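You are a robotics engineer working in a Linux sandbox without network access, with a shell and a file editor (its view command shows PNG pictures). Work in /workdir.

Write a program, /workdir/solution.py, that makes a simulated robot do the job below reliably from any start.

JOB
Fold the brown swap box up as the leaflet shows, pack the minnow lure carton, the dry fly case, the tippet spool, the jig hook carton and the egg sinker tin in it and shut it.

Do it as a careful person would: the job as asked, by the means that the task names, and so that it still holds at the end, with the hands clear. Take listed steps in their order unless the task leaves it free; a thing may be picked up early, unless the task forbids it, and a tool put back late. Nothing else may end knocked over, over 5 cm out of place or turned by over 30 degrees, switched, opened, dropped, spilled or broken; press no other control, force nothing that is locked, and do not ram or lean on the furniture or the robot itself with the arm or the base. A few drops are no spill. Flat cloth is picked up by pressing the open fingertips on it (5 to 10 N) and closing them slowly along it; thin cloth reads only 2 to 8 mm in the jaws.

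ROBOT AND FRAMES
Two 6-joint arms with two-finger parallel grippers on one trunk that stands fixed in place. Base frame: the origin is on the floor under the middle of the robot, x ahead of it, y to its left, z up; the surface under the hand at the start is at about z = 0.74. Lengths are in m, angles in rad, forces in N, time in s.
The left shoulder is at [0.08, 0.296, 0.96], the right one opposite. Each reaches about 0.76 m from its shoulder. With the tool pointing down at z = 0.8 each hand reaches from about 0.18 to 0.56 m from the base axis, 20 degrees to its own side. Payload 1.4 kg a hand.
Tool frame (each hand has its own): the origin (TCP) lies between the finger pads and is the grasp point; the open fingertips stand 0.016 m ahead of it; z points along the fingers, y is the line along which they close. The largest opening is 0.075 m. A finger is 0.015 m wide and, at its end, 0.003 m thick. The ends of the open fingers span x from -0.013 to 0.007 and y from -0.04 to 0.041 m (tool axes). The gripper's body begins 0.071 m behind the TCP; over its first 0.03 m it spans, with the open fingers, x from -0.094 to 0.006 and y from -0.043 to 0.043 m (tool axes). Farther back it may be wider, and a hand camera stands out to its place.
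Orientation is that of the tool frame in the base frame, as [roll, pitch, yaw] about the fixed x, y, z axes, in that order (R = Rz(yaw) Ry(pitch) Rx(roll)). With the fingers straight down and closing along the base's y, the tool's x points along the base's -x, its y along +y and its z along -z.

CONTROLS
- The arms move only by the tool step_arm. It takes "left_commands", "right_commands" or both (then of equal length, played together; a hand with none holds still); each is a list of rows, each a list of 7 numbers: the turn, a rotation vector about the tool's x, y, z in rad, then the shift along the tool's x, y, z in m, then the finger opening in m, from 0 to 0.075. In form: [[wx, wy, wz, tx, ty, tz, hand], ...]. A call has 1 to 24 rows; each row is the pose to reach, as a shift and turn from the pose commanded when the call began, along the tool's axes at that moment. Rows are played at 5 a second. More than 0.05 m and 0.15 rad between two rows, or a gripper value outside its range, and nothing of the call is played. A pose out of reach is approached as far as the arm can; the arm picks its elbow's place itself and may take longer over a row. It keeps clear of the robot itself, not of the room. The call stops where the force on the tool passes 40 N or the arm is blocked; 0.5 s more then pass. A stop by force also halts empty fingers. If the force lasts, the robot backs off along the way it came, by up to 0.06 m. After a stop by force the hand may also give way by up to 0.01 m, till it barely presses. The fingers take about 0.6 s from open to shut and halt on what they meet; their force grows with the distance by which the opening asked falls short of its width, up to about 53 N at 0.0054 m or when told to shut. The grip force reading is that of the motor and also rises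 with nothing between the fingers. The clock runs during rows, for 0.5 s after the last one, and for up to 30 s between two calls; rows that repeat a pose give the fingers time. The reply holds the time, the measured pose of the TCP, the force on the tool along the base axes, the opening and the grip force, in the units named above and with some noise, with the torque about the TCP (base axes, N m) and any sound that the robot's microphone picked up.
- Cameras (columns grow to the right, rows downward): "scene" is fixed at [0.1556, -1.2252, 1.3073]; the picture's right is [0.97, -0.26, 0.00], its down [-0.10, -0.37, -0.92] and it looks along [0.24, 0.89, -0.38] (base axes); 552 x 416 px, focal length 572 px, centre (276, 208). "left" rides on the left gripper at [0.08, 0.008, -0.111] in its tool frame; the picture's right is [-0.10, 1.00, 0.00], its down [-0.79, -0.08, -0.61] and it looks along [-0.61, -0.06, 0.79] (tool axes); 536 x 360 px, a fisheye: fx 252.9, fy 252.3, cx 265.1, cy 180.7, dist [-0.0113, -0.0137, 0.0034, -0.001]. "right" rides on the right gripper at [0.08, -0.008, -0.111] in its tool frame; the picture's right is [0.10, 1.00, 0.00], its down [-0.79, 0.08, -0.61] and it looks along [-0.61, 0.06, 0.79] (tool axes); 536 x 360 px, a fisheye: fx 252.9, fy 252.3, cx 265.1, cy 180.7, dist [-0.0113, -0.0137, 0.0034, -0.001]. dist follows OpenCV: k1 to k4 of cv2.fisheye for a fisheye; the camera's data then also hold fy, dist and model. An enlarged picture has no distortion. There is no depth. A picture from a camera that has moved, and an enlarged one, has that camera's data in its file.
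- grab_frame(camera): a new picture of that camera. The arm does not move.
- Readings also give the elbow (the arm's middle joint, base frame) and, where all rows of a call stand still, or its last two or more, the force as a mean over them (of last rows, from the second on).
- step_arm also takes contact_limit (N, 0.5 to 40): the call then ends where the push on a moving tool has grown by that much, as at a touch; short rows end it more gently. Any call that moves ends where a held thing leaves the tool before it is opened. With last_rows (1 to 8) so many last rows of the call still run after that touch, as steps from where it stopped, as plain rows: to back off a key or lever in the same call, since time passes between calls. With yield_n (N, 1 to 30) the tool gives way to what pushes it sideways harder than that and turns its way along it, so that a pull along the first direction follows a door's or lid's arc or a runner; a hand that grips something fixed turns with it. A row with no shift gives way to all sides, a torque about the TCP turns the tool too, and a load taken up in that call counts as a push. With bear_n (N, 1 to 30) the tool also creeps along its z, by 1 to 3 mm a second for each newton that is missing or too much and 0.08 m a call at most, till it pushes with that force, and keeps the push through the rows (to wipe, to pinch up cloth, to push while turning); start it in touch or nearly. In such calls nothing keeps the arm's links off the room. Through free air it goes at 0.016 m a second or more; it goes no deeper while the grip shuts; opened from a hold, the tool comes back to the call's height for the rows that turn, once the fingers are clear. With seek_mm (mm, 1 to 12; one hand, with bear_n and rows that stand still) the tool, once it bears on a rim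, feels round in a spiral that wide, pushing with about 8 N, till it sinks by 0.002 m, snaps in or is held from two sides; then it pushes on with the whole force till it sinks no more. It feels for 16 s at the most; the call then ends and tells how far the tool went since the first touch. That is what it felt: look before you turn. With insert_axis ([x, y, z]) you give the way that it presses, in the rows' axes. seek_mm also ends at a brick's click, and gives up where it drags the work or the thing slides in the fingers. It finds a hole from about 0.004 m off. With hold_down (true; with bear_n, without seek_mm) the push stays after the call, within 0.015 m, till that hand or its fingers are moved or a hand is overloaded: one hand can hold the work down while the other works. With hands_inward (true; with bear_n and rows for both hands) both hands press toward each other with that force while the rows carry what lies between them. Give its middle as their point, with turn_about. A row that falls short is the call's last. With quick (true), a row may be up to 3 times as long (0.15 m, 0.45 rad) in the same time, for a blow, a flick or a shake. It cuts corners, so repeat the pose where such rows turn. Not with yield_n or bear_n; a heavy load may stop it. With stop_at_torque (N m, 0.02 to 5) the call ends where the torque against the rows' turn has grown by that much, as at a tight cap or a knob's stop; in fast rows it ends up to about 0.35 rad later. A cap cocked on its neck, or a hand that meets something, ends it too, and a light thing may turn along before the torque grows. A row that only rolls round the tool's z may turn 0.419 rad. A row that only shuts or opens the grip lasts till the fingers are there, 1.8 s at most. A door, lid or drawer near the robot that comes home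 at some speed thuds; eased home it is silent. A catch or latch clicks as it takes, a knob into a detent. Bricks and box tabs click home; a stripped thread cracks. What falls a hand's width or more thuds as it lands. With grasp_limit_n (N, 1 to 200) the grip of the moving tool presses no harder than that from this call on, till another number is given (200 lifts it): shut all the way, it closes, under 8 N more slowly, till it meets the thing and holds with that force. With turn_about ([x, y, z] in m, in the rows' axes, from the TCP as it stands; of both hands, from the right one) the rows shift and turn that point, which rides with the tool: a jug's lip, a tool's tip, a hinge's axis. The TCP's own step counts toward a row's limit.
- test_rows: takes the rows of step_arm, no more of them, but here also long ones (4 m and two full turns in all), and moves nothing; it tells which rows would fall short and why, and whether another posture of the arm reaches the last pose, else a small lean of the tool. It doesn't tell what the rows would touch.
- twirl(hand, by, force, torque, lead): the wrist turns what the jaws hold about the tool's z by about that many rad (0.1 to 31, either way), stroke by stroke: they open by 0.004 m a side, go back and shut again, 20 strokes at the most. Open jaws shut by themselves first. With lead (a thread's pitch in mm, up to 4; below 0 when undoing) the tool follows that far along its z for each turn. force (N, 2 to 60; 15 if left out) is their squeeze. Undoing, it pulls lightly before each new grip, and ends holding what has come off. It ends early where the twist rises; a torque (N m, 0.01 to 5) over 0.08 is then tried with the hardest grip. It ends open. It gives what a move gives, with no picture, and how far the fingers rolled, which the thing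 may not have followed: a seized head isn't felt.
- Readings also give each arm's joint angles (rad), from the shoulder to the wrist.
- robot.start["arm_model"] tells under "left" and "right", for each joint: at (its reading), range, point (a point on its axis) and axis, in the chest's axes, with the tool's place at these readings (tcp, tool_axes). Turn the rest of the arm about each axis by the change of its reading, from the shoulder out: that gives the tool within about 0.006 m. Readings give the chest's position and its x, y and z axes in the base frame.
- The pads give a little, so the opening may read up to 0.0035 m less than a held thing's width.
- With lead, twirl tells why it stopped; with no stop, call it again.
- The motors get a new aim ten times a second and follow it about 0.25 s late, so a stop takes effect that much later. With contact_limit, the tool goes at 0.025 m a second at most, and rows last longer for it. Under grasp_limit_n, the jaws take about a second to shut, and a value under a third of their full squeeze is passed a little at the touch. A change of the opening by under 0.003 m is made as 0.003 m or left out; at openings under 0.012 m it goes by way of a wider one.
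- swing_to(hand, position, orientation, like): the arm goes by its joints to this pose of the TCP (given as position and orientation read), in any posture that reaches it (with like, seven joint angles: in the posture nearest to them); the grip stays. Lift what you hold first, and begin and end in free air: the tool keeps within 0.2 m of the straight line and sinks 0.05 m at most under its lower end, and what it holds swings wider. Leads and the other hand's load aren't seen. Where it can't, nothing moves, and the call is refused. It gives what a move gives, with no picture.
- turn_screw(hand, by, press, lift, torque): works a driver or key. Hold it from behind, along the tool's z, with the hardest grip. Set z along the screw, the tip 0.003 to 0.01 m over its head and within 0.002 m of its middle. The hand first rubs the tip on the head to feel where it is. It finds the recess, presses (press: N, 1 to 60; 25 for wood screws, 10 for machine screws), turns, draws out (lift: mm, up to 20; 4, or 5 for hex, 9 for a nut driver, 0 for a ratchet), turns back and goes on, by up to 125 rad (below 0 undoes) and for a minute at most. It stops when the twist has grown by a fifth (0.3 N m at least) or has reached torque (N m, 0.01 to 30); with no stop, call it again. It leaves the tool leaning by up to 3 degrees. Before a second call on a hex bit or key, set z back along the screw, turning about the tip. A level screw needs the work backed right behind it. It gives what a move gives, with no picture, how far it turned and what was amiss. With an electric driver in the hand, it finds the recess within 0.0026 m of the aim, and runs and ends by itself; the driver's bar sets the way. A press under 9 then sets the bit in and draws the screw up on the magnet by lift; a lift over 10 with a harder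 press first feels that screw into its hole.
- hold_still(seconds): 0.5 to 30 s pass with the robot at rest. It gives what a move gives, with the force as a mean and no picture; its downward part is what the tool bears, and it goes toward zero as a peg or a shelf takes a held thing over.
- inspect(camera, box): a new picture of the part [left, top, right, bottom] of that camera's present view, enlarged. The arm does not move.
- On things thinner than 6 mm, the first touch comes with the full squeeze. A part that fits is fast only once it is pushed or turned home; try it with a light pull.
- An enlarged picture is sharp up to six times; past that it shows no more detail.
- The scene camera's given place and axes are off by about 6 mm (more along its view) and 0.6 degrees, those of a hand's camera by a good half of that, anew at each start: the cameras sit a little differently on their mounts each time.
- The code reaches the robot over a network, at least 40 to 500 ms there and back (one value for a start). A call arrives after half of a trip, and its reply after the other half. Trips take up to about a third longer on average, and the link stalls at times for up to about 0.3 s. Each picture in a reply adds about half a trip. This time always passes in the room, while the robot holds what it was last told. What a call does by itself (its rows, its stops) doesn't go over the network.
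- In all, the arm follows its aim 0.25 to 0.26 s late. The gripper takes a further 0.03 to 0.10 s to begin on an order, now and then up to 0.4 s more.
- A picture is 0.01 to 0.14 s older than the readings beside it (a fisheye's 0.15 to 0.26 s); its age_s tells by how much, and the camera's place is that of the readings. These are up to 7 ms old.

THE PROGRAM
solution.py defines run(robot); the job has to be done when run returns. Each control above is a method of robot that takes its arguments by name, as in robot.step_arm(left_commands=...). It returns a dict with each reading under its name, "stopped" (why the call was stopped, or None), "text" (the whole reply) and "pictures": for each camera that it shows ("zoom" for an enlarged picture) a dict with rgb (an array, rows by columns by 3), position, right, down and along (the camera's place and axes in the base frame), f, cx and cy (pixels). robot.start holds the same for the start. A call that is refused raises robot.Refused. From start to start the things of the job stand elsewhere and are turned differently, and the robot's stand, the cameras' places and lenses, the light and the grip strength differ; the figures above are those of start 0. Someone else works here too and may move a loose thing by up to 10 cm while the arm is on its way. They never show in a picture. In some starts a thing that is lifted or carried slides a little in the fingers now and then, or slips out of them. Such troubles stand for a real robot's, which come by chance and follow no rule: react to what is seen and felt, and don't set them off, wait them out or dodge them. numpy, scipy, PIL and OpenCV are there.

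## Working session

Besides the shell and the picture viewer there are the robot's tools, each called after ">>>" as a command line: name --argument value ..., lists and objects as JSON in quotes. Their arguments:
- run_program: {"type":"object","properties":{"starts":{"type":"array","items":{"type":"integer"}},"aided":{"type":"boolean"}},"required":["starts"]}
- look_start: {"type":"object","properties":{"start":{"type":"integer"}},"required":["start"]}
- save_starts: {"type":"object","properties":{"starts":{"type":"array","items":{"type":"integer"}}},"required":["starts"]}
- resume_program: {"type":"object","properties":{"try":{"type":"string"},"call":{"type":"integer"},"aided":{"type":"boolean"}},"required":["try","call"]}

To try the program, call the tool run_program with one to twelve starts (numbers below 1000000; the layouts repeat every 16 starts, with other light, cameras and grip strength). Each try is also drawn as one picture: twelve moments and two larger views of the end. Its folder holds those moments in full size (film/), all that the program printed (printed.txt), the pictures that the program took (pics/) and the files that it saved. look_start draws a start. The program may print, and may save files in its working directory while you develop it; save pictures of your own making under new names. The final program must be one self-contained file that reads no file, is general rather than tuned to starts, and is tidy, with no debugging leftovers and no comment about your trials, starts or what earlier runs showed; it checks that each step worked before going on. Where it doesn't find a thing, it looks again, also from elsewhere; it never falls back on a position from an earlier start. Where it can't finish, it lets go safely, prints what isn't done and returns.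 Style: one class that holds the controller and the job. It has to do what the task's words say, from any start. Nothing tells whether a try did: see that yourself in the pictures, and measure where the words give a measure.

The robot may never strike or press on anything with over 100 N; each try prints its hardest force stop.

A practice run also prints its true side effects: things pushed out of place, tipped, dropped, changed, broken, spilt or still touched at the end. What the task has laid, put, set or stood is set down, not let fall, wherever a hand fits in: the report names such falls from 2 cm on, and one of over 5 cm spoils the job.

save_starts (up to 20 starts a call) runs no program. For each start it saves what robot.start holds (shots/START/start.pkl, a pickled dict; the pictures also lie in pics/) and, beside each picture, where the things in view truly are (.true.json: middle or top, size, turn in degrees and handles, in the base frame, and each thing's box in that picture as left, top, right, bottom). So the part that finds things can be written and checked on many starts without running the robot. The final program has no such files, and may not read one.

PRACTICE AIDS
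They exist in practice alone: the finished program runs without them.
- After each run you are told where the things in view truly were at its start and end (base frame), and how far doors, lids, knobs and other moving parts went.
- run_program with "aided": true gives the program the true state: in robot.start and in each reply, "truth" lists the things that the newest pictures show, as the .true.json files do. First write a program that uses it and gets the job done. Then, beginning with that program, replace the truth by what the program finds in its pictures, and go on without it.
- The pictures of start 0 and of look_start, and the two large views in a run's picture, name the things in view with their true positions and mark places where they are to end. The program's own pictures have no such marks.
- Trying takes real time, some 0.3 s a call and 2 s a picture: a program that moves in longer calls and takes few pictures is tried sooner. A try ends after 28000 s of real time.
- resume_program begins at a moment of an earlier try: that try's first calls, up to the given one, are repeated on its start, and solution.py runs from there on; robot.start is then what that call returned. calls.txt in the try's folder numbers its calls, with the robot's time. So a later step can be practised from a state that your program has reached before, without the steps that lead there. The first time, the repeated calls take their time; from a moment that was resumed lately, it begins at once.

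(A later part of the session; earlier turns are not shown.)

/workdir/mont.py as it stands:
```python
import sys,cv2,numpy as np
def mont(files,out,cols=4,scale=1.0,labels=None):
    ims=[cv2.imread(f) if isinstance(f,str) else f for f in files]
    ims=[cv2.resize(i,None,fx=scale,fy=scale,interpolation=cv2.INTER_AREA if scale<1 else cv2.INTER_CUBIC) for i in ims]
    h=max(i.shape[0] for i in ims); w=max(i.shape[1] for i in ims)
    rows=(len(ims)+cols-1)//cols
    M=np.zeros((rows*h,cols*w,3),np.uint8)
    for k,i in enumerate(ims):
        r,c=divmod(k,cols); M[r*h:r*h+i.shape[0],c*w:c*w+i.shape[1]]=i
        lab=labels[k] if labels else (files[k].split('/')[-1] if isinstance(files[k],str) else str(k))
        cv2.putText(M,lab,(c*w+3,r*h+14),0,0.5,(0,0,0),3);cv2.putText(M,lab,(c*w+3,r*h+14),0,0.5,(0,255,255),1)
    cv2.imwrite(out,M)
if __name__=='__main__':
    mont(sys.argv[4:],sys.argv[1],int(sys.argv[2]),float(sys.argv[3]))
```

View /workdir/v/a.png

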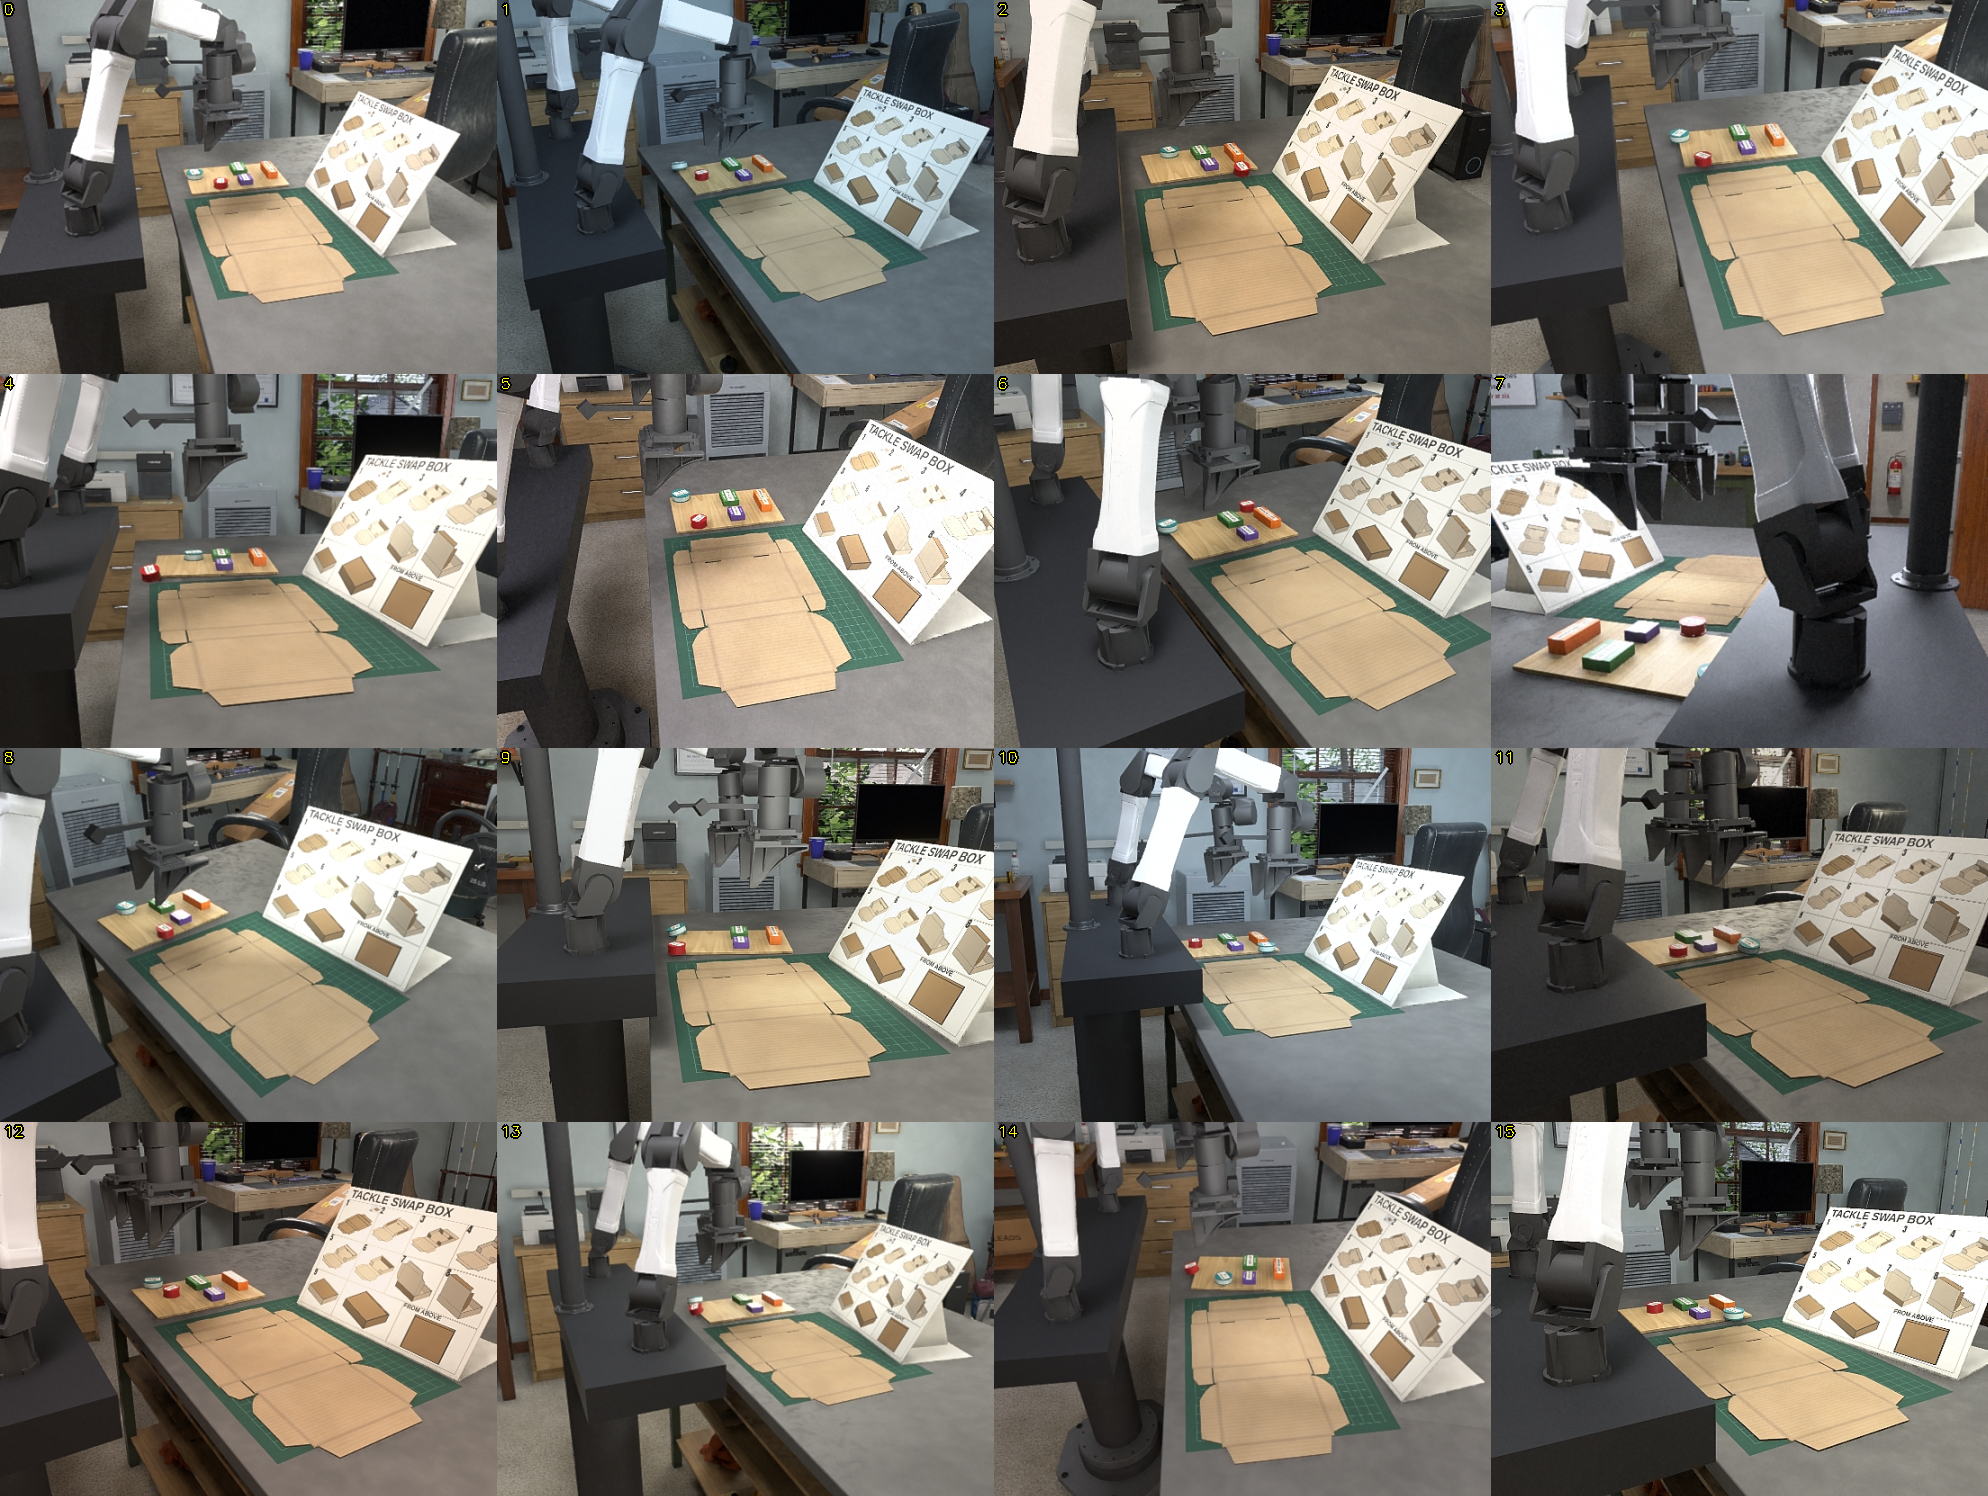

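```bash
cd /workdir; cat > solution.py <<'E'
import numpy as np
def run(robot):
    for box in ([325,70,520,290],[330,90,440,170],[400,100,510,200],[330,130,430,220],[390,160,500,250],[320,180,450,290],[160,170,400,390],[150,0,320,140]):
        r=robot.inspect(camera='scene',box=box)
        print(r['text'], r['pictures'].keys(), r['pictures']['zoom']['rgb'].shape)
    print(dir(robot))
    print(robot.start.get('truth'))
E
```

```text
(no output)
```

>>> run_program --starts '[2]' --aided true

```text
start 2: the program ran to its end; ended at 5 s after 8 calls; force stops 0; side effects: none; picture: runs/002_start2/film.png
truly, at the start (base frame, m): brown swap box middle [0.35, -0.09, 0.741], turned -180.0 degrees; minnow lure carton middle [0.469, 0.232, 0.76], turned -86.0 degrees; brown swap box inside top [0.35, -0.092, 0.743], turned -180.0 degrees; dry fly case middle [0.382, 0.267, 0.757], turned -86.0 degrees; tippet spool middle [0.298, 0.292, 0.757], turned 106.0 degrees; jig hook carton middle [0.388, 0.175, 0.757], turned -86.0 degrees; egg sinker tin middle [0.462, 0.125, 0.755], turned -76.0 degrees; swap goods board middle [0.364, 0.225, 0.744], turned -86.0 degrees; brown swap box right front ear middle [0.227, 0.015, 0.741], turned to -0.0 degrees (shut 90.0, open 0.0); brown swap box right side middle [0.227, -0.09, 0.741], turned to 0.0 degrees (shut 90.0, open 0.0); brown swap box front wall middle [0.35, 0.013, 0.741], turned to -0.0 degrees (shut 90.0, open 0.0); brown swap box wall top middle [0.35, 0.038, 0.741], turned to -0.0 degrees (shut 90.0, open 0.0); brown swap box inner wall middle [0.35, 0.062, 0.741], turned to 0.0 degrees (shut 90.0, open 0.0); brown swap box right back ear middle [0.227, -0.193, 0.741], turned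 to 0.0 degrees (shut 90.0, open 0.0); brown swap box back wall middle [0.35, -0.194, 0.741], turned to -0.0 degrees (shut 90.0, open 0.0); brown swap box left front ear middle [0.473, 0.015, 0.741], turned to -0.0 degrees (shut 90.0, open 0.0)
truly, at the end (base frame, m): brown swap box middle [0.35, -0.09, 0.741], turned -180.0 degrees; minnow lure carton middle [0.469, 0.232, 0.76], turned -86.0 degrees; brown swap box inside top [0.35, -0.092, 0.743], turned -180.0 degrees; dry fly case middle [0.382, 0.267, 0.757], turned -86.0 degrees; tippet spool middle [0.298, 0.292, 0.757], turned 106.0 degrees; jig hook carton middle [0.388, 0.175, 0.757], turned -86.0 degrees; egg sinker tin middle [0.462, 0.125, 0.755], turned -76.0 degrees; swap goods board middle [0.364, 0.225, 0.744], turned -86.0 degrees; brown swap box right front ear middle [0.227, 0.015, 0.741], turned to -0.0 degrees (shut 90.0, open 0.0); brown swap box right side middle [0.227, -0.09, 0.741], turned to 0.0 degrees (shut 90.0, open 0.0); brown swap box front wall middle [0.35, 0.013, 0.741], turned to -0.0 degrees (shut 90.0, open 0.0); brown swap box wall top middle [0.35, 0.038, 0.741], turned to -0.0 degrees (shut 90.0, open 0.0); brown swap box inner wall middle [0.35, 0.062, 0.741], turned to 0.0 degrees (shut 90.0, open 0.0); brown swap box right back ear middle [0.227, -0.193, 0.741], turned to 0.0 degrees (shut 90.0, open 0.0); brown swap box back wall middle [0.35, -0.194, 0.741], turned to -0.0 degrees (shut 90.0, open 0.0); brown swap box left front ear middle [0.473, 0.015, 0.741], turned to -0.0 degrees (shut 90.0, open 0.0)
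truly, parts that move: brown swap box right front ear turns from 90 (shut) to 0 (open) degrees: -0 at the start, -0 to -0 on the way, -0 at the end; brown swap box right side turns from 90 (shut) to 0 (open) degrees: 0 at the start, 0 to 0 on the way, 0 at the end; brown swap box front wall turns from 90 (shut) to 0 (open) degrees: -0 at the start, -0 to -0 on the way, -0 at the end; brown swap box wall top turns from 90 (shut) to 0 (open) degrees: -0 at the start, -0 to -0 on the way, -0 at the end; brown swap box inner wall turns from 90 (shut) to 0 (open) degrees: 0 at the start, 0 to 0 on the way, 0 at the end; brown swap box right back ear turns from 90 (shut) to 0 (open) degrees: 0 at the start, 0 to 0 on the way, 0 at the end; brown swap box back wall turns from 90 (shut) to 0 (open) degrees: -0 at the start, -0 to -0 on the way, -0 at the end; brown swap box left front ear turns from 90 (shut) to 0 (open) degrees: -0 at the start, -0 to -0 on the way, -0 at the end
t_top_z': [0.748, 0.772]}, {'name': 'brown swap box inside', 'top': [0.35, -0.092, 0.743], 'size': [0.176, 0.126], 'yaw': -180.0}, {'name': 'dry fly case', 'centre': [0.382, 0.267, 0.757], 'size': [0.066, 0.044, 0.018], 'yaw': -86.0, 'tilt': 0, 'foot_top_z': [0.748, 0.766]}, {'name': 'tippet spool', 'centre': [0.298, 0.292, 0.757], 'size': [0.05, 0.05, 0.018], 'yaw': 106.0, 'tilt': 0, 'foot_top_z': [0.748, 0.766]}, {'name': 'jig hook carton', 'centre': [0.388, 0.175, 0.757], 'size': [0.046, 0.038, 0.018], 'yaw': -86.0, 'tilt': 0, 'foot_top_z': [0.748, 0.766]}, {'name': 'egg sinker tin', 'centre': [0.462, 0.125, 0.755], 'size': [0.042, 0.042, 0.02], 'yaw': -76.0, 'tilt': 16, 'foot_top_z': [0.739, 0.771]}, {'name': 'swap goods board', 'centre': [0.364, 0.225, 0.744], 'size': [0.19, 0.28, 0.008], 'yaw':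 -86.0, 'tilt': 0, 'foot_top_z': [0.74, 0.748]}, {'name': 'brown swap box right front ear', 'centre': [0.227, 0.015, 0.741], 'handles': [[0.231, 0.036, 0.741]], 'moves': 'turns', 'axis': [1.0, 0.0, 0.0], 'pivot': [0.226, -0.012, 0.741], 'now': -0.0, 'shut_open': [90.0, 0.0]}, {'name': 'brown swap box right side', 'centre': [0.227, -0.09, 0.741], 'moves': 'turns', 'axis': [0.0, 1.0, 0.0], 'pivot': [0.248, -0.09, 0.741], 'now': 0.0, 'shut_open': [90.0, 0.0]}, {'name': 'brown swap box front wall', 'centre': [0.35, 0.013, 0.741], 'moves': 'turns', 'axis': [1.0, 0.0, 0.0], 'pivot': [0.35, -0.009, 0.741], 'now': -0.0, 'shut_open': [90.0, 0.0]}, {'name': 'brown swap box wall top', 'centre': [0.35, 0.038, 0.741], 'moves': 'turns', 'axis': [1.0, 0.0, 0.0], 'pivot': [0.35, 0.034, 0.741], 'now': -0.0, 'shut_open': [90.0, 0.0]}, {'name': 'brown swap box inner wall', 'centre': [0.35, 0.062, 0.741], 'handles': [[0.35, 0.075, 0.741]], 'moves': 'turns', 'axis': [1.0, 0.0, 0.0], 'pivot': [0.35, 0.041, 0.741], 'now': 0.0, 'shut_open': [90.0, 0.0]}, {'name': 'brown swap box right back ear', 'centre': [0.227, -0.193, 0.741], 'handles': [[0.231, -0.211, 0.741]], 'moves': 'turns', 'axis': [-1.0, 0.0, 0.0], 'pivot': [0.226, -0.169, 0.741], 'now': 0.0, 'shut_open': [90.0, 0.0]}, {'name': 'brown swap box back wall', 'centre': [0.35, -0.194, 0.741], 'moves': 'turns', 'axis': [-1.0, 0.0, 0.0], 'pivot': [0.35, -0.172, 0.741], 'now': -0.0, 'shut_open': [90.0, 0.0]}, {'name': 'brown swap box left front ear', 'centre': [0.473, 0.015, 0.741], 'handles': [[0.464, 0.036, 0.741]], 'moves': 'turns', 'axis': [1.0, 0.0, 0.0], 'pivot': [0.474, -0.012, 0.741], 'now': -0.0, 'shut_open': [90.0, 0.0]}]
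```

```bash
cd /workdir; ls runs/002_start2 runs/002_start2/*; head -c 2500 runs/002_start2/printed.txt; cat runs/002_start2/calls.txt; python3 mont.py v/a.png 3 1 runs/002_start2/pics/*zoom*.png
```

```text
runs/002_start2/calls.txt
runs/002_start2/film.png
runs/002_start2/printed.txt
runs/002_start2/solution.py

runs/002_start2:
calls.txt
film
film.png
pics
printed.txt
solution.py

runs/002_start2/film:
00_0s.png
01_0s.png
02_0s.png
03_0s.png
04_0s.png
05_0s.png
06_5s.png
07_5s.png
08_5s.png
09_5s.png
10_5s.png
11_5s.png

runs/002_start2/pics:
000_left.json
000_left.png
000_right.json
000_right.png
000_scene.json
000_scene.png
001_zoom.json
001_zoom.png
002_zoom.json
002_zoom.png
003_zoom.json
003_zoom.png
004_zoom.json
004_zoom.png
005_zoom.json
005_zoom.png
006_zoom.json
006_zoom.png
007_zoom.json
007_zoom.png
008_zoom.json
008_zoom.png
1.89 times; it has an f, cx and cy of its own dict_keys(['zoom']) (416, 552, 3)
5.02 times; it has an f, cx and cy of its own dict_keys(['zoom']) (416, 552, 3)
4.16 times; it has an f, cx and cy of its own dict_keys(['zoom']) (416, 552, 3)
4.62 times; it has an f, cx and cy of its own dict_keys(['zoom']) (416, 552, 3)
4.62 times; it has an f, cx and cy of its own dict_keys(['zoom']) (416, 552, 3)
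3.78 times; it has an f, cx and cy of its own dict_keys(['zoom']) (416, 552, 3)
1.89 times; it has an f, cx and cy of its own dict_keys(['zoom']) (416, 552, 3)
2.97 times; it has an f, cx and cy of its own dict_keys(['zoom']) (416, 552, 3)
['Refused', '__class__', '__copy__', '__deepcopy__', '__delattr__', '__dict__', '__dir__', '__doc__', '__eq__', '__firstlineno__', '__format__', '__ge__', '__getattr__', '__getattribute__', '__getstate__', '__gt__', '__hash__', '__init__', '__init_subclass__', '__le__', '__lt__', '__module__', '__ne__', '__new__', '__reduce__', '__reduce_ex__', '__repr__', '__setattr__', '__sizeof__', '__static_attributes__', '__str__', '__subclasshook__', '__weakref__', '_answer', '_n', 'start']
[{'name': 'brown swap box', 'centre': [0.35, -0.09, 0.741], 'size': [0.203, 0.163, 0.003], 'yaw': -180.0, 'tilt': 0, 'foot_top_z': [0.74, 0.743]}, {'name': 'minnow lure carton', 'centre': [0.469, 0.232, 0.76], 'size': [0.09, 0.03, 0.024], 'yaw': -86.0, 'tilt': 0, 'foot_top_z': [0.748, 0.772]}, {'name': 'brown swap box inside', 'top': [0.35, -0.092, 0.743], 'size': [0.176, 0.126], 'yaw': -180.0}, {'name': 'dry fly case', 'centre': [0.382, 0.267, 0.757], 'size': [0.066, 0.044, 0.018], 'yaw': -86.0, 'tilt': 0, 'foot_top_z': [0.748, 0.766]}, {'name': 'tippet spool', 'centre': [0.298, 0.292, 0.757], 'size': [0.05, 0.05, 0.018], 'yaw': 106.0, 'tilt': 0, 'foot_top_z': [0.748, 0.766]}, {'name': 'jig hook carton', 'centre': [0.388, 0.175, 0.757], 'size': [0.046, 0.038, 0.018], 'yaw': -86.0, 'tilt': 0, 'foot_top_z': [0.748, 0.766]}, {'name': 'egg sinker tin', 'centre': [0.462, 0.125, 0.755], 'size': [0.042, 0.042, 0.02], 'yaw': -76.0, 'tilt': 16, 'foot_top_z': [0.739, 0.771]}, {'name': 'swap goods board', 'centre': [0.364, 0.225, 0.744], 'size': [0.19, 0.28, 0.008], 'yaw':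 -86.0, 'tilt': 0, 'foot_top_z': [0.74, 0.748]}, {'name': 'brown swap box right front ear', 'centre': [0.227, 0.015, 0.741], 'handles': [[0.231, 0.036, 0.741]], 'moves': 'turns', 'axis': [1.0, 0.0, 0.0], 'pivot': [0.226, -0.012, 0.741], 'now': -0.0, 'shut_open': [90.0, 0.0]}, {'name': 'brown swa1 0.3 s inspect
2 0.8 s inspect
3 1.4 s inspect
4 2.1 s inspect
5 2.6 s inspect
6 3.2 s inspect
7 3.8 s inspect
8 4.4 s inspect
```

View /workdir/v/a.png

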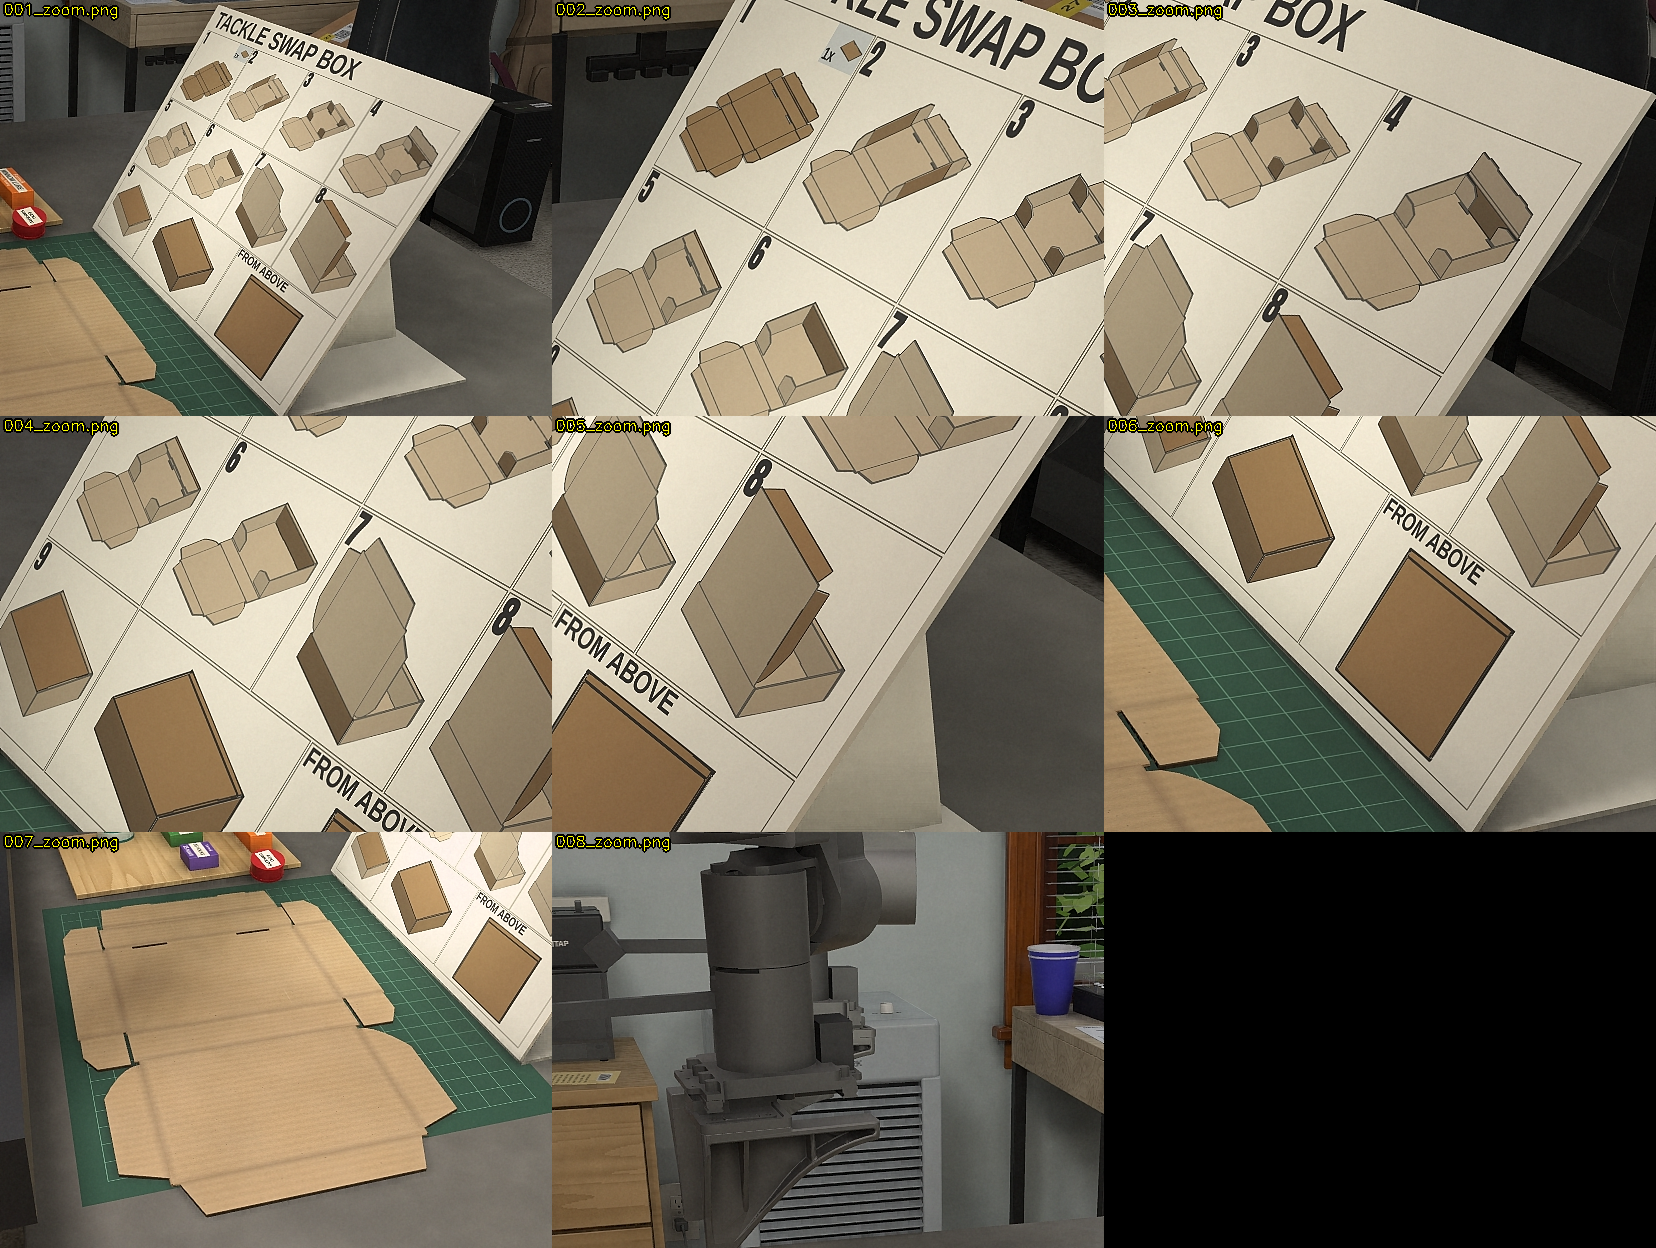

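```bash
cd /workdir; pip list 2>/dev/null | head -40; python3 -c "
import json,pickle,numpy as np
P={}
for i in range(16):
    T={}
    for c in ['scene','right','left']:
        for t in json.load(open(f'shots/{i}/pics/000_{c}.true.json'))['things']: T[t['name']]=t
    c=np.array(T['brown swap box']['centre']);c[2]=0.74
    for n,t in T.items():
        if 'pivot' in t:
            P.setdefault(n,set()).add(str((np.round(np.array(t['centre'])-c,3).tolist(),np.round(np.array(t['pivot'])-c,3).tolist(),t['axis'],np.round(np.array(t.get('handles',[c]))-c,3).tolist(),t['shut_open'])))
    print(i,[(n,t['tilt'],t['foot_top_z']) for n,t in T.items() if t.get('tilt')])
for n,v in P.items():
    print(n)
    for x in v: print('   ',x)
"; python3 mont.py v/a.png 2 1.8 shots/0/pics/000_right.png shots/0/pics/000_left.png shots/9/pics/000_right.png shots/7/pics/000_scene.png
```

```text
0 []
1 [('tippet spool', 17, [0.737, 0.775])]
2 [('egg sinker tin', 16, [0.739, 0.771])]
3 []
4 [('egg sinker tin', 17, [0.738, 0.773])]
5 []
6 []
7 [('tippet spool', 16, [0.738, 0.773])]
8 []
9 [('tippet spool', 19, [0.739, 0.774])]
10 []
11 [('tippet spool', 17, [0.738, 0.774])]
12 []
13 [('tippet spool', 19, [0.737, 0.776]), ('egg sinker tin', 20, [0.738, 0.776])]
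14 [('egg sinker tin', 15, [0.739, 0.771])]
15 []
brown swap box right side
    ([-0.123, 0.0, 0.001], [-0.101, 0.0, 0.001], [0.0, 1.0, 0.0], [[0.0, 0.0, 0.0]], [90.0, 0.0])
    ([-0.123, 0.0, 0.001], [-0.102, 0.0, 0.001], [0.0, 1.0, 0.0], [[0.0, 0.0, 0.0]], [90.0, 0.0])
brown swap box right front ear
    ([-0.123, 0.105, 0.001], [-0.124, 0.078, 0.001], [1.0, 0.0, 0.0], [[-0.119, 0.126, 0.001]], [90.0, 0.0])
brown swap box front wall
    ([0.0, 0.103, 0.001], [0.0, 0.081, 0.001], [1.0, 0.0, 0.0], [[0.0, 0.0, 0.0]], [90.0, 0.0])
brown swap box right back ear
    ([-0.123, -0.103, 0.001], [-0.124, -0.079, 0.001], [-1.0, 0.0, 0.0], [[-0.119, -0.121, 0.001]], [90.0, 0.0])
brown swap box wall top
    ([0.0, 0.128, 0.001], [0.0, 0.124, 0.001], [1.0, 0.0, 0.0], [[0.0, 0.0, 0.0]], [90.0, 0.0])
brown swap box inner wall
    ([0.0, 0.152, 0.001], [0.0, 0.131, 0.001], [1.0, 0.0, 0.0], [[0.0, 0.165, 0.001]], [90.0, 0.0])
brown swap box back wall
    ([0.0, -0.104, 0.001], [0.0, -0.082, 0.001], [-1.0, 0.0, 0.0], [[0.0, 0.0, 0.0]], [90.0, 0.0])
brown swap box right lid wing
    ([-0.113, -0.204, 0.001], [-0.097, -0.202, 0.001], [0.0, 1.0, 0.0], [[-0.124, -0.214, 0.001]], [90.0, 0.0])
brown swap box left side
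    ([0.123, 0.0, 0.001], [0.102, 0.0, 0.001], [0.0, -1.0, 0.0], [[0.0, 0.0, 0.0]], [90.0, 0.0])
brown swap box left front ear
    ([0.123, 0.105, 0.001], [0.124, 0.078, 0.001], [1.0, 0.0, 0.0], [[0.114, 0.126, 0.001]], [90.0, 0.0])
brown swap box lid
    ([0.0, -0.202, 0.001], [0.0, -0.125, 0.001], [-1.0, 0.0, 0.0], [[0.0, 0.0, 0.0]], [90.0, 0.0])
```

View /workdir/v/a.png

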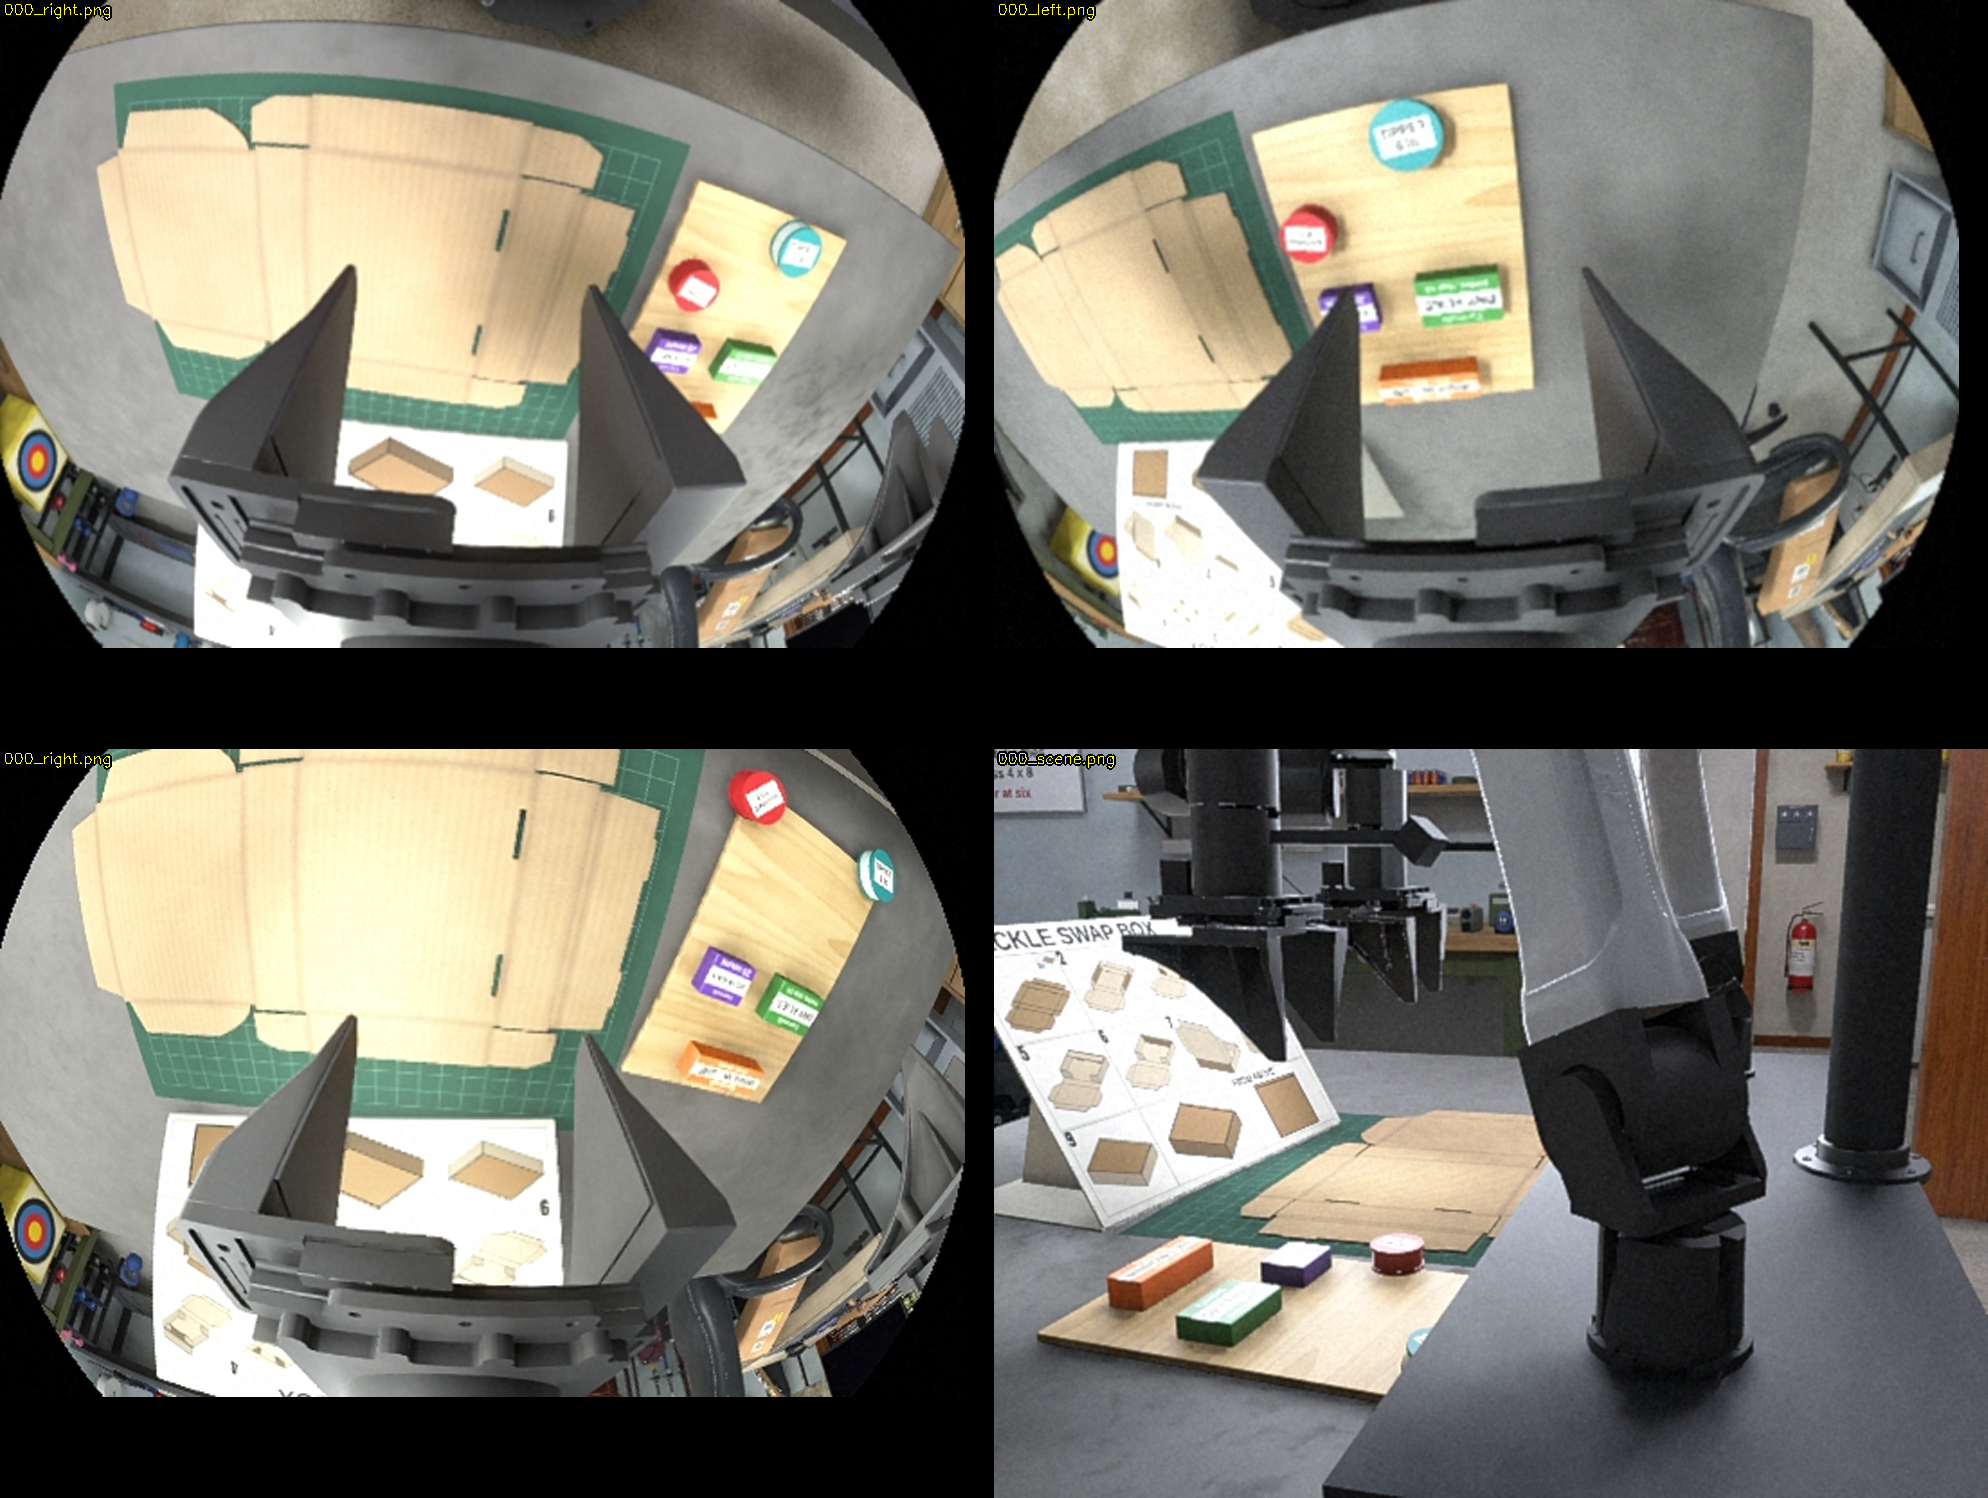

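```bash
cd /workdir; cat > geo.py <<'E'
import numpy as np, cv2, math
from scipy.spatial.transform import Rotation as Rot
from scipy.optimize import least_squares
A=np.array
def rv(v): return Rot.from_rotvec(np.array(v,float)).as_matrix()
def logr(R): return Rot.from_matrix(R).as_rotvec()
def Rx(d): return rv([math.radians(d),0,0])
def Ry(d): return rv([0,math.radians(d),0])
def Rz(d): return rv([0,0,math.radians(d)])
DOWN=np.diag([-1.,1.,-1.])
def rpy(R): return Rot.from_matrix(R).as_euler('xyz').tolist()
def frpy(e): return Rot.from_euler('xyz',e).as_matrix()
def camR(c):
    R=np.array([c['right'],c['down'],c['along']],float).T
    u,_,vt=np.linalg.svd(R); return u@vt
def project(c,P,R=None,p=None):
    R=camR(c) if R is None else R; p=np.array(c['position']) if p is None else p
    Q=(np.atleast_2d(P)-p)@R
    if c.get('model')=='fisheye':
        r=np.hypot(Q[:,0],Q[:,1])+1e-12; th=np.arctan2(r,Q[:,2]); k=c['dist']; t2=th*th
        d=th*(1+t2*(k[0]+t2*(k[1]+t2*(k[2]+t2*k[3]))))/r
        return np.c_[c['cx']+c['f']*Q[:,0]*d,c['cy']+c['fy']*Q[:,1]*d]
    return np.c_[c['cx']+c['f']*Q[:,0]/Q[:,2],c['cy']+c.get('fy',c['f'])*Q[:,1]/Q[:,2]]
def rays(c,uv):
    uv=np.atleast_2d(uv).astype(float)
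    x=(uv[:,0]-c['cx'])/c['f']; y=(uv[:,1]-c['cy'])/c.get('fy',c['f'])
    if c.get('model')=='fisheye':
        d=np.hypot(x,y)+1e-12; th=d.copy(); k=c['dist']
        for _ in range(12):
            t2=th*th; th=d/(1+t2*(k[0]+t2*(k[1]+t2*(k[2]+t2*k[3]))))
        return np.c_[x/d*np.sin(th),y/d*np.sin(th),np.cos(th)]
    Q=np.c_[x,y,np.ones(len(x))]; return Q/np.linalg.norm(Q,axis=1)[:,None]
class Kin:
    def __init__(s,m,chest=(0,0,.96)):
        I=[0,1,3,4,5,6]
        s.at=A(m['at'])[I]; s.rng=A(m['range'])[I]; s.pt=A(m['point'])[I]+chest
        s.ax=A(m['axis'])[I]; s.ax/=np.linalg.norm(s.ax,axis=1)[:,None]
        s.p0=A(m['tcp'])+chest; u,_,vt=np.linalg.svd(A(m['tool_axes']).T); s.R0=u@vt
    def fk(s,q,full=False):
        R=np.eye(3);t=np.zeros(3);P=[];X=[]
        for i in range(6):
            P.append(R@s.pt[i]+t);X.append(R@s.ax[i])
            r=cv2.Rodrigues(s.ax[i]*(q[i]-s.at[i]))[0]
            t=t+R@(s.pt[i]-r@s.pt[i]);R=R@r
        p=R@s.p0+t
        if full: return p,R@s.R0,A(P),A(X)
        return p,R@s.R0
    def ik(s,p,R,q=None):
        q=s.at.copy() if q is None else A(q,float)
        for _ in range(80):
            pp,RR,P,X=s.fk(q,True)
            e=np.r_[p-pp,.2*cv2.Rodrigues(R@RR.T)[0].ravel()]
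            if np.linalg.norm(e)<1e-5: break
            J=np.r_[np.cross(X,pp-P).T,.2*X.T]
            dq=np.linalg.solve(J.T@J+1e-4*np.eye(6),J.T@e)
            dq*=min(1,.4/(np.abs(dq).max()+1e-9))
            q=np.clip(q+dq,s.rng[:,0],s.rng[:,1])
        return q,np.linalg.norm(e)
E
cat > rob.py <<'E'
import json
H=('left','right')
class Rob:
    def __init__(s,robot):
        s.r=robot; s.last=robot.start; s.cmd={}; s.grip={}; s.n=0; s.verbose=False
        s.truth=robot.start.get('truth')
        for h in H:
            s.cmd[h]=s.pose(h); s.grip[h]=min(.075,s.last[h+'_finger_gap'])
    def pose(s,h): return A(s.last[h+'_position']),frpy(s.last[h+'_orientation'])
    def call(s,name,**k):
        r=getattr(s.r,name)(**k); s.n+=1
        if 'left_position' in r: s.last=r
        if r.get('truth'): s.truth=r['truth']
        if s.verbose: print('#',s.n,name,list(r.get('pictures',{})),r['text'])
        if r.get('stopped'): print('#',s.n,'STOP',r['stopped'])
        return r
    def swing(s,h,p,R):
        r=s.call('swing_to',hand=h,position=list(map(float,p)),orientation=rpy(R)); s.cmd[h]=(A(p,float),R); return r
    def path(s,h,wps,v=.03,w=.12):
        p0,R0=s.cmd[h]; g0=s.grip[h]; out=[]
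        for wp in wps:
            p=p0 if wp[0] is None else A(wp[0],float); R=R0 if len(wp)<2 or wp[1] is None else wp[1]; g=g0 if len(wp)<3 or wp[2] is None else wp[2]
            d=logr(R0.T@R); n=max(1,int(math.ceil(max(np.linalg.norm(p-p0)/v,np.linalg.norm(d)/w)-1e-6)))
            for i in range(1,n+1): out.append((p0+(p-p0)*i/n,R0@rv(d*i/n),g0+(g-g0)*i/n))
            p0,R0,g0=p,R,g
        return out
    def play(s,paths,**k):
        n=max(len(v) for v in paths.values()); r=None
        for a in range(0,n,24):
            args={}; end={}
            for h,P in paths.items():
                p0,R0=s.cmd[h]; seg=[P[min(i,len(P)-1)] for i in range(a,min(n,a+24))]
                args[h+'_commands']=[[*map(float,logr(R0.T@R)),*map(float,R0.T@(p-p0)),float(np.clip(g,0,.075))] for p,R,g in seg]; end[h]=seg[-1]
            r=s.call('step_arm',**args,**k)
            for h,e in end.items(): s.cmd[h]=e[:2]; s.grip[h]=e[2]
            if r['stopped']:
                for h in end: s.cmd[h]=s.pose(h)
                break
        return r
    def go(s,h,*wps,v=.03,w=.12,**k): return s.play({h:s.path(h,wps,v,w)},**k)
    def show(s,h,tag=''):
        p,R=s.pose(h); pc,Rc=s.cmd[h]
        print('#',s.n,tag,h,'t',s.last['time_s'],'p',p.round(4),'err',((p-pc)*1e3).round(1),np.degrees(logr(R@Rc.T)).round(1),'F',s.last[h+'_ft_force'],'gap',s.last[h+'_finger_gap'])
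    def angles(s):
        print('   ',{t['name'][15:]:t['now'] for t in s.truth if 'now' in t},[(t['centre'],t['yaw'],t['tilt']) for t in s.truth if t['name']=='brown swap box'])
E
cat > mk.sh <<'E'
#!/bin/bash
cat geo.py rob.py "$@" > solution.py
E
chmod +x mk.sh
cat > e1.py <<'E'
def run(robot):
    b=Rob(robot); b.verbose=True
    b.go('left',([.3,.3,1.0],DOWN))
    b.swing('right',[.30,-.33,.95],DOWN)
    b.verbose=False
    sc=robot.start['pictures']['scene']
    def zoom(P,w):
        u,v=project(sc,P)[0]
        b.call('inspect',camera='scene',box=[int(u-w),int(v-w*.75),int(u+w),int(v+w*.75)])
    b.swing('right',[.32,-.33,.88],DOWN)
    for yaw,g in ((-12,.075),(78,.075),(78,0),(-12,0)):
        b.go('right',(None,Rz(yaw)@DOWN,g),(None,),(None,)); b.show('right')
        p,R=b.pose('right')
        zoom(p+[0,0,.08],170); zoom(p+[0,0,.01],60)
    # camera looking straight down over the blank
    b.go('right',([.3,-.3,.95],DOWN,.075))
    R=Ry(37)@DOWN
    for P in ([.28,-.15,1.0],[.28,-.04,.88],[.28,-.27,.88]):
        b.go('right',(P,R),(None,)); b.show('right')
        b.call('grab_frame',camera='right')
        b.call('inspect',camera='right',box=[100,40,436,270])
E
./mk.sh e1.py
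```

```text
(no output)
```

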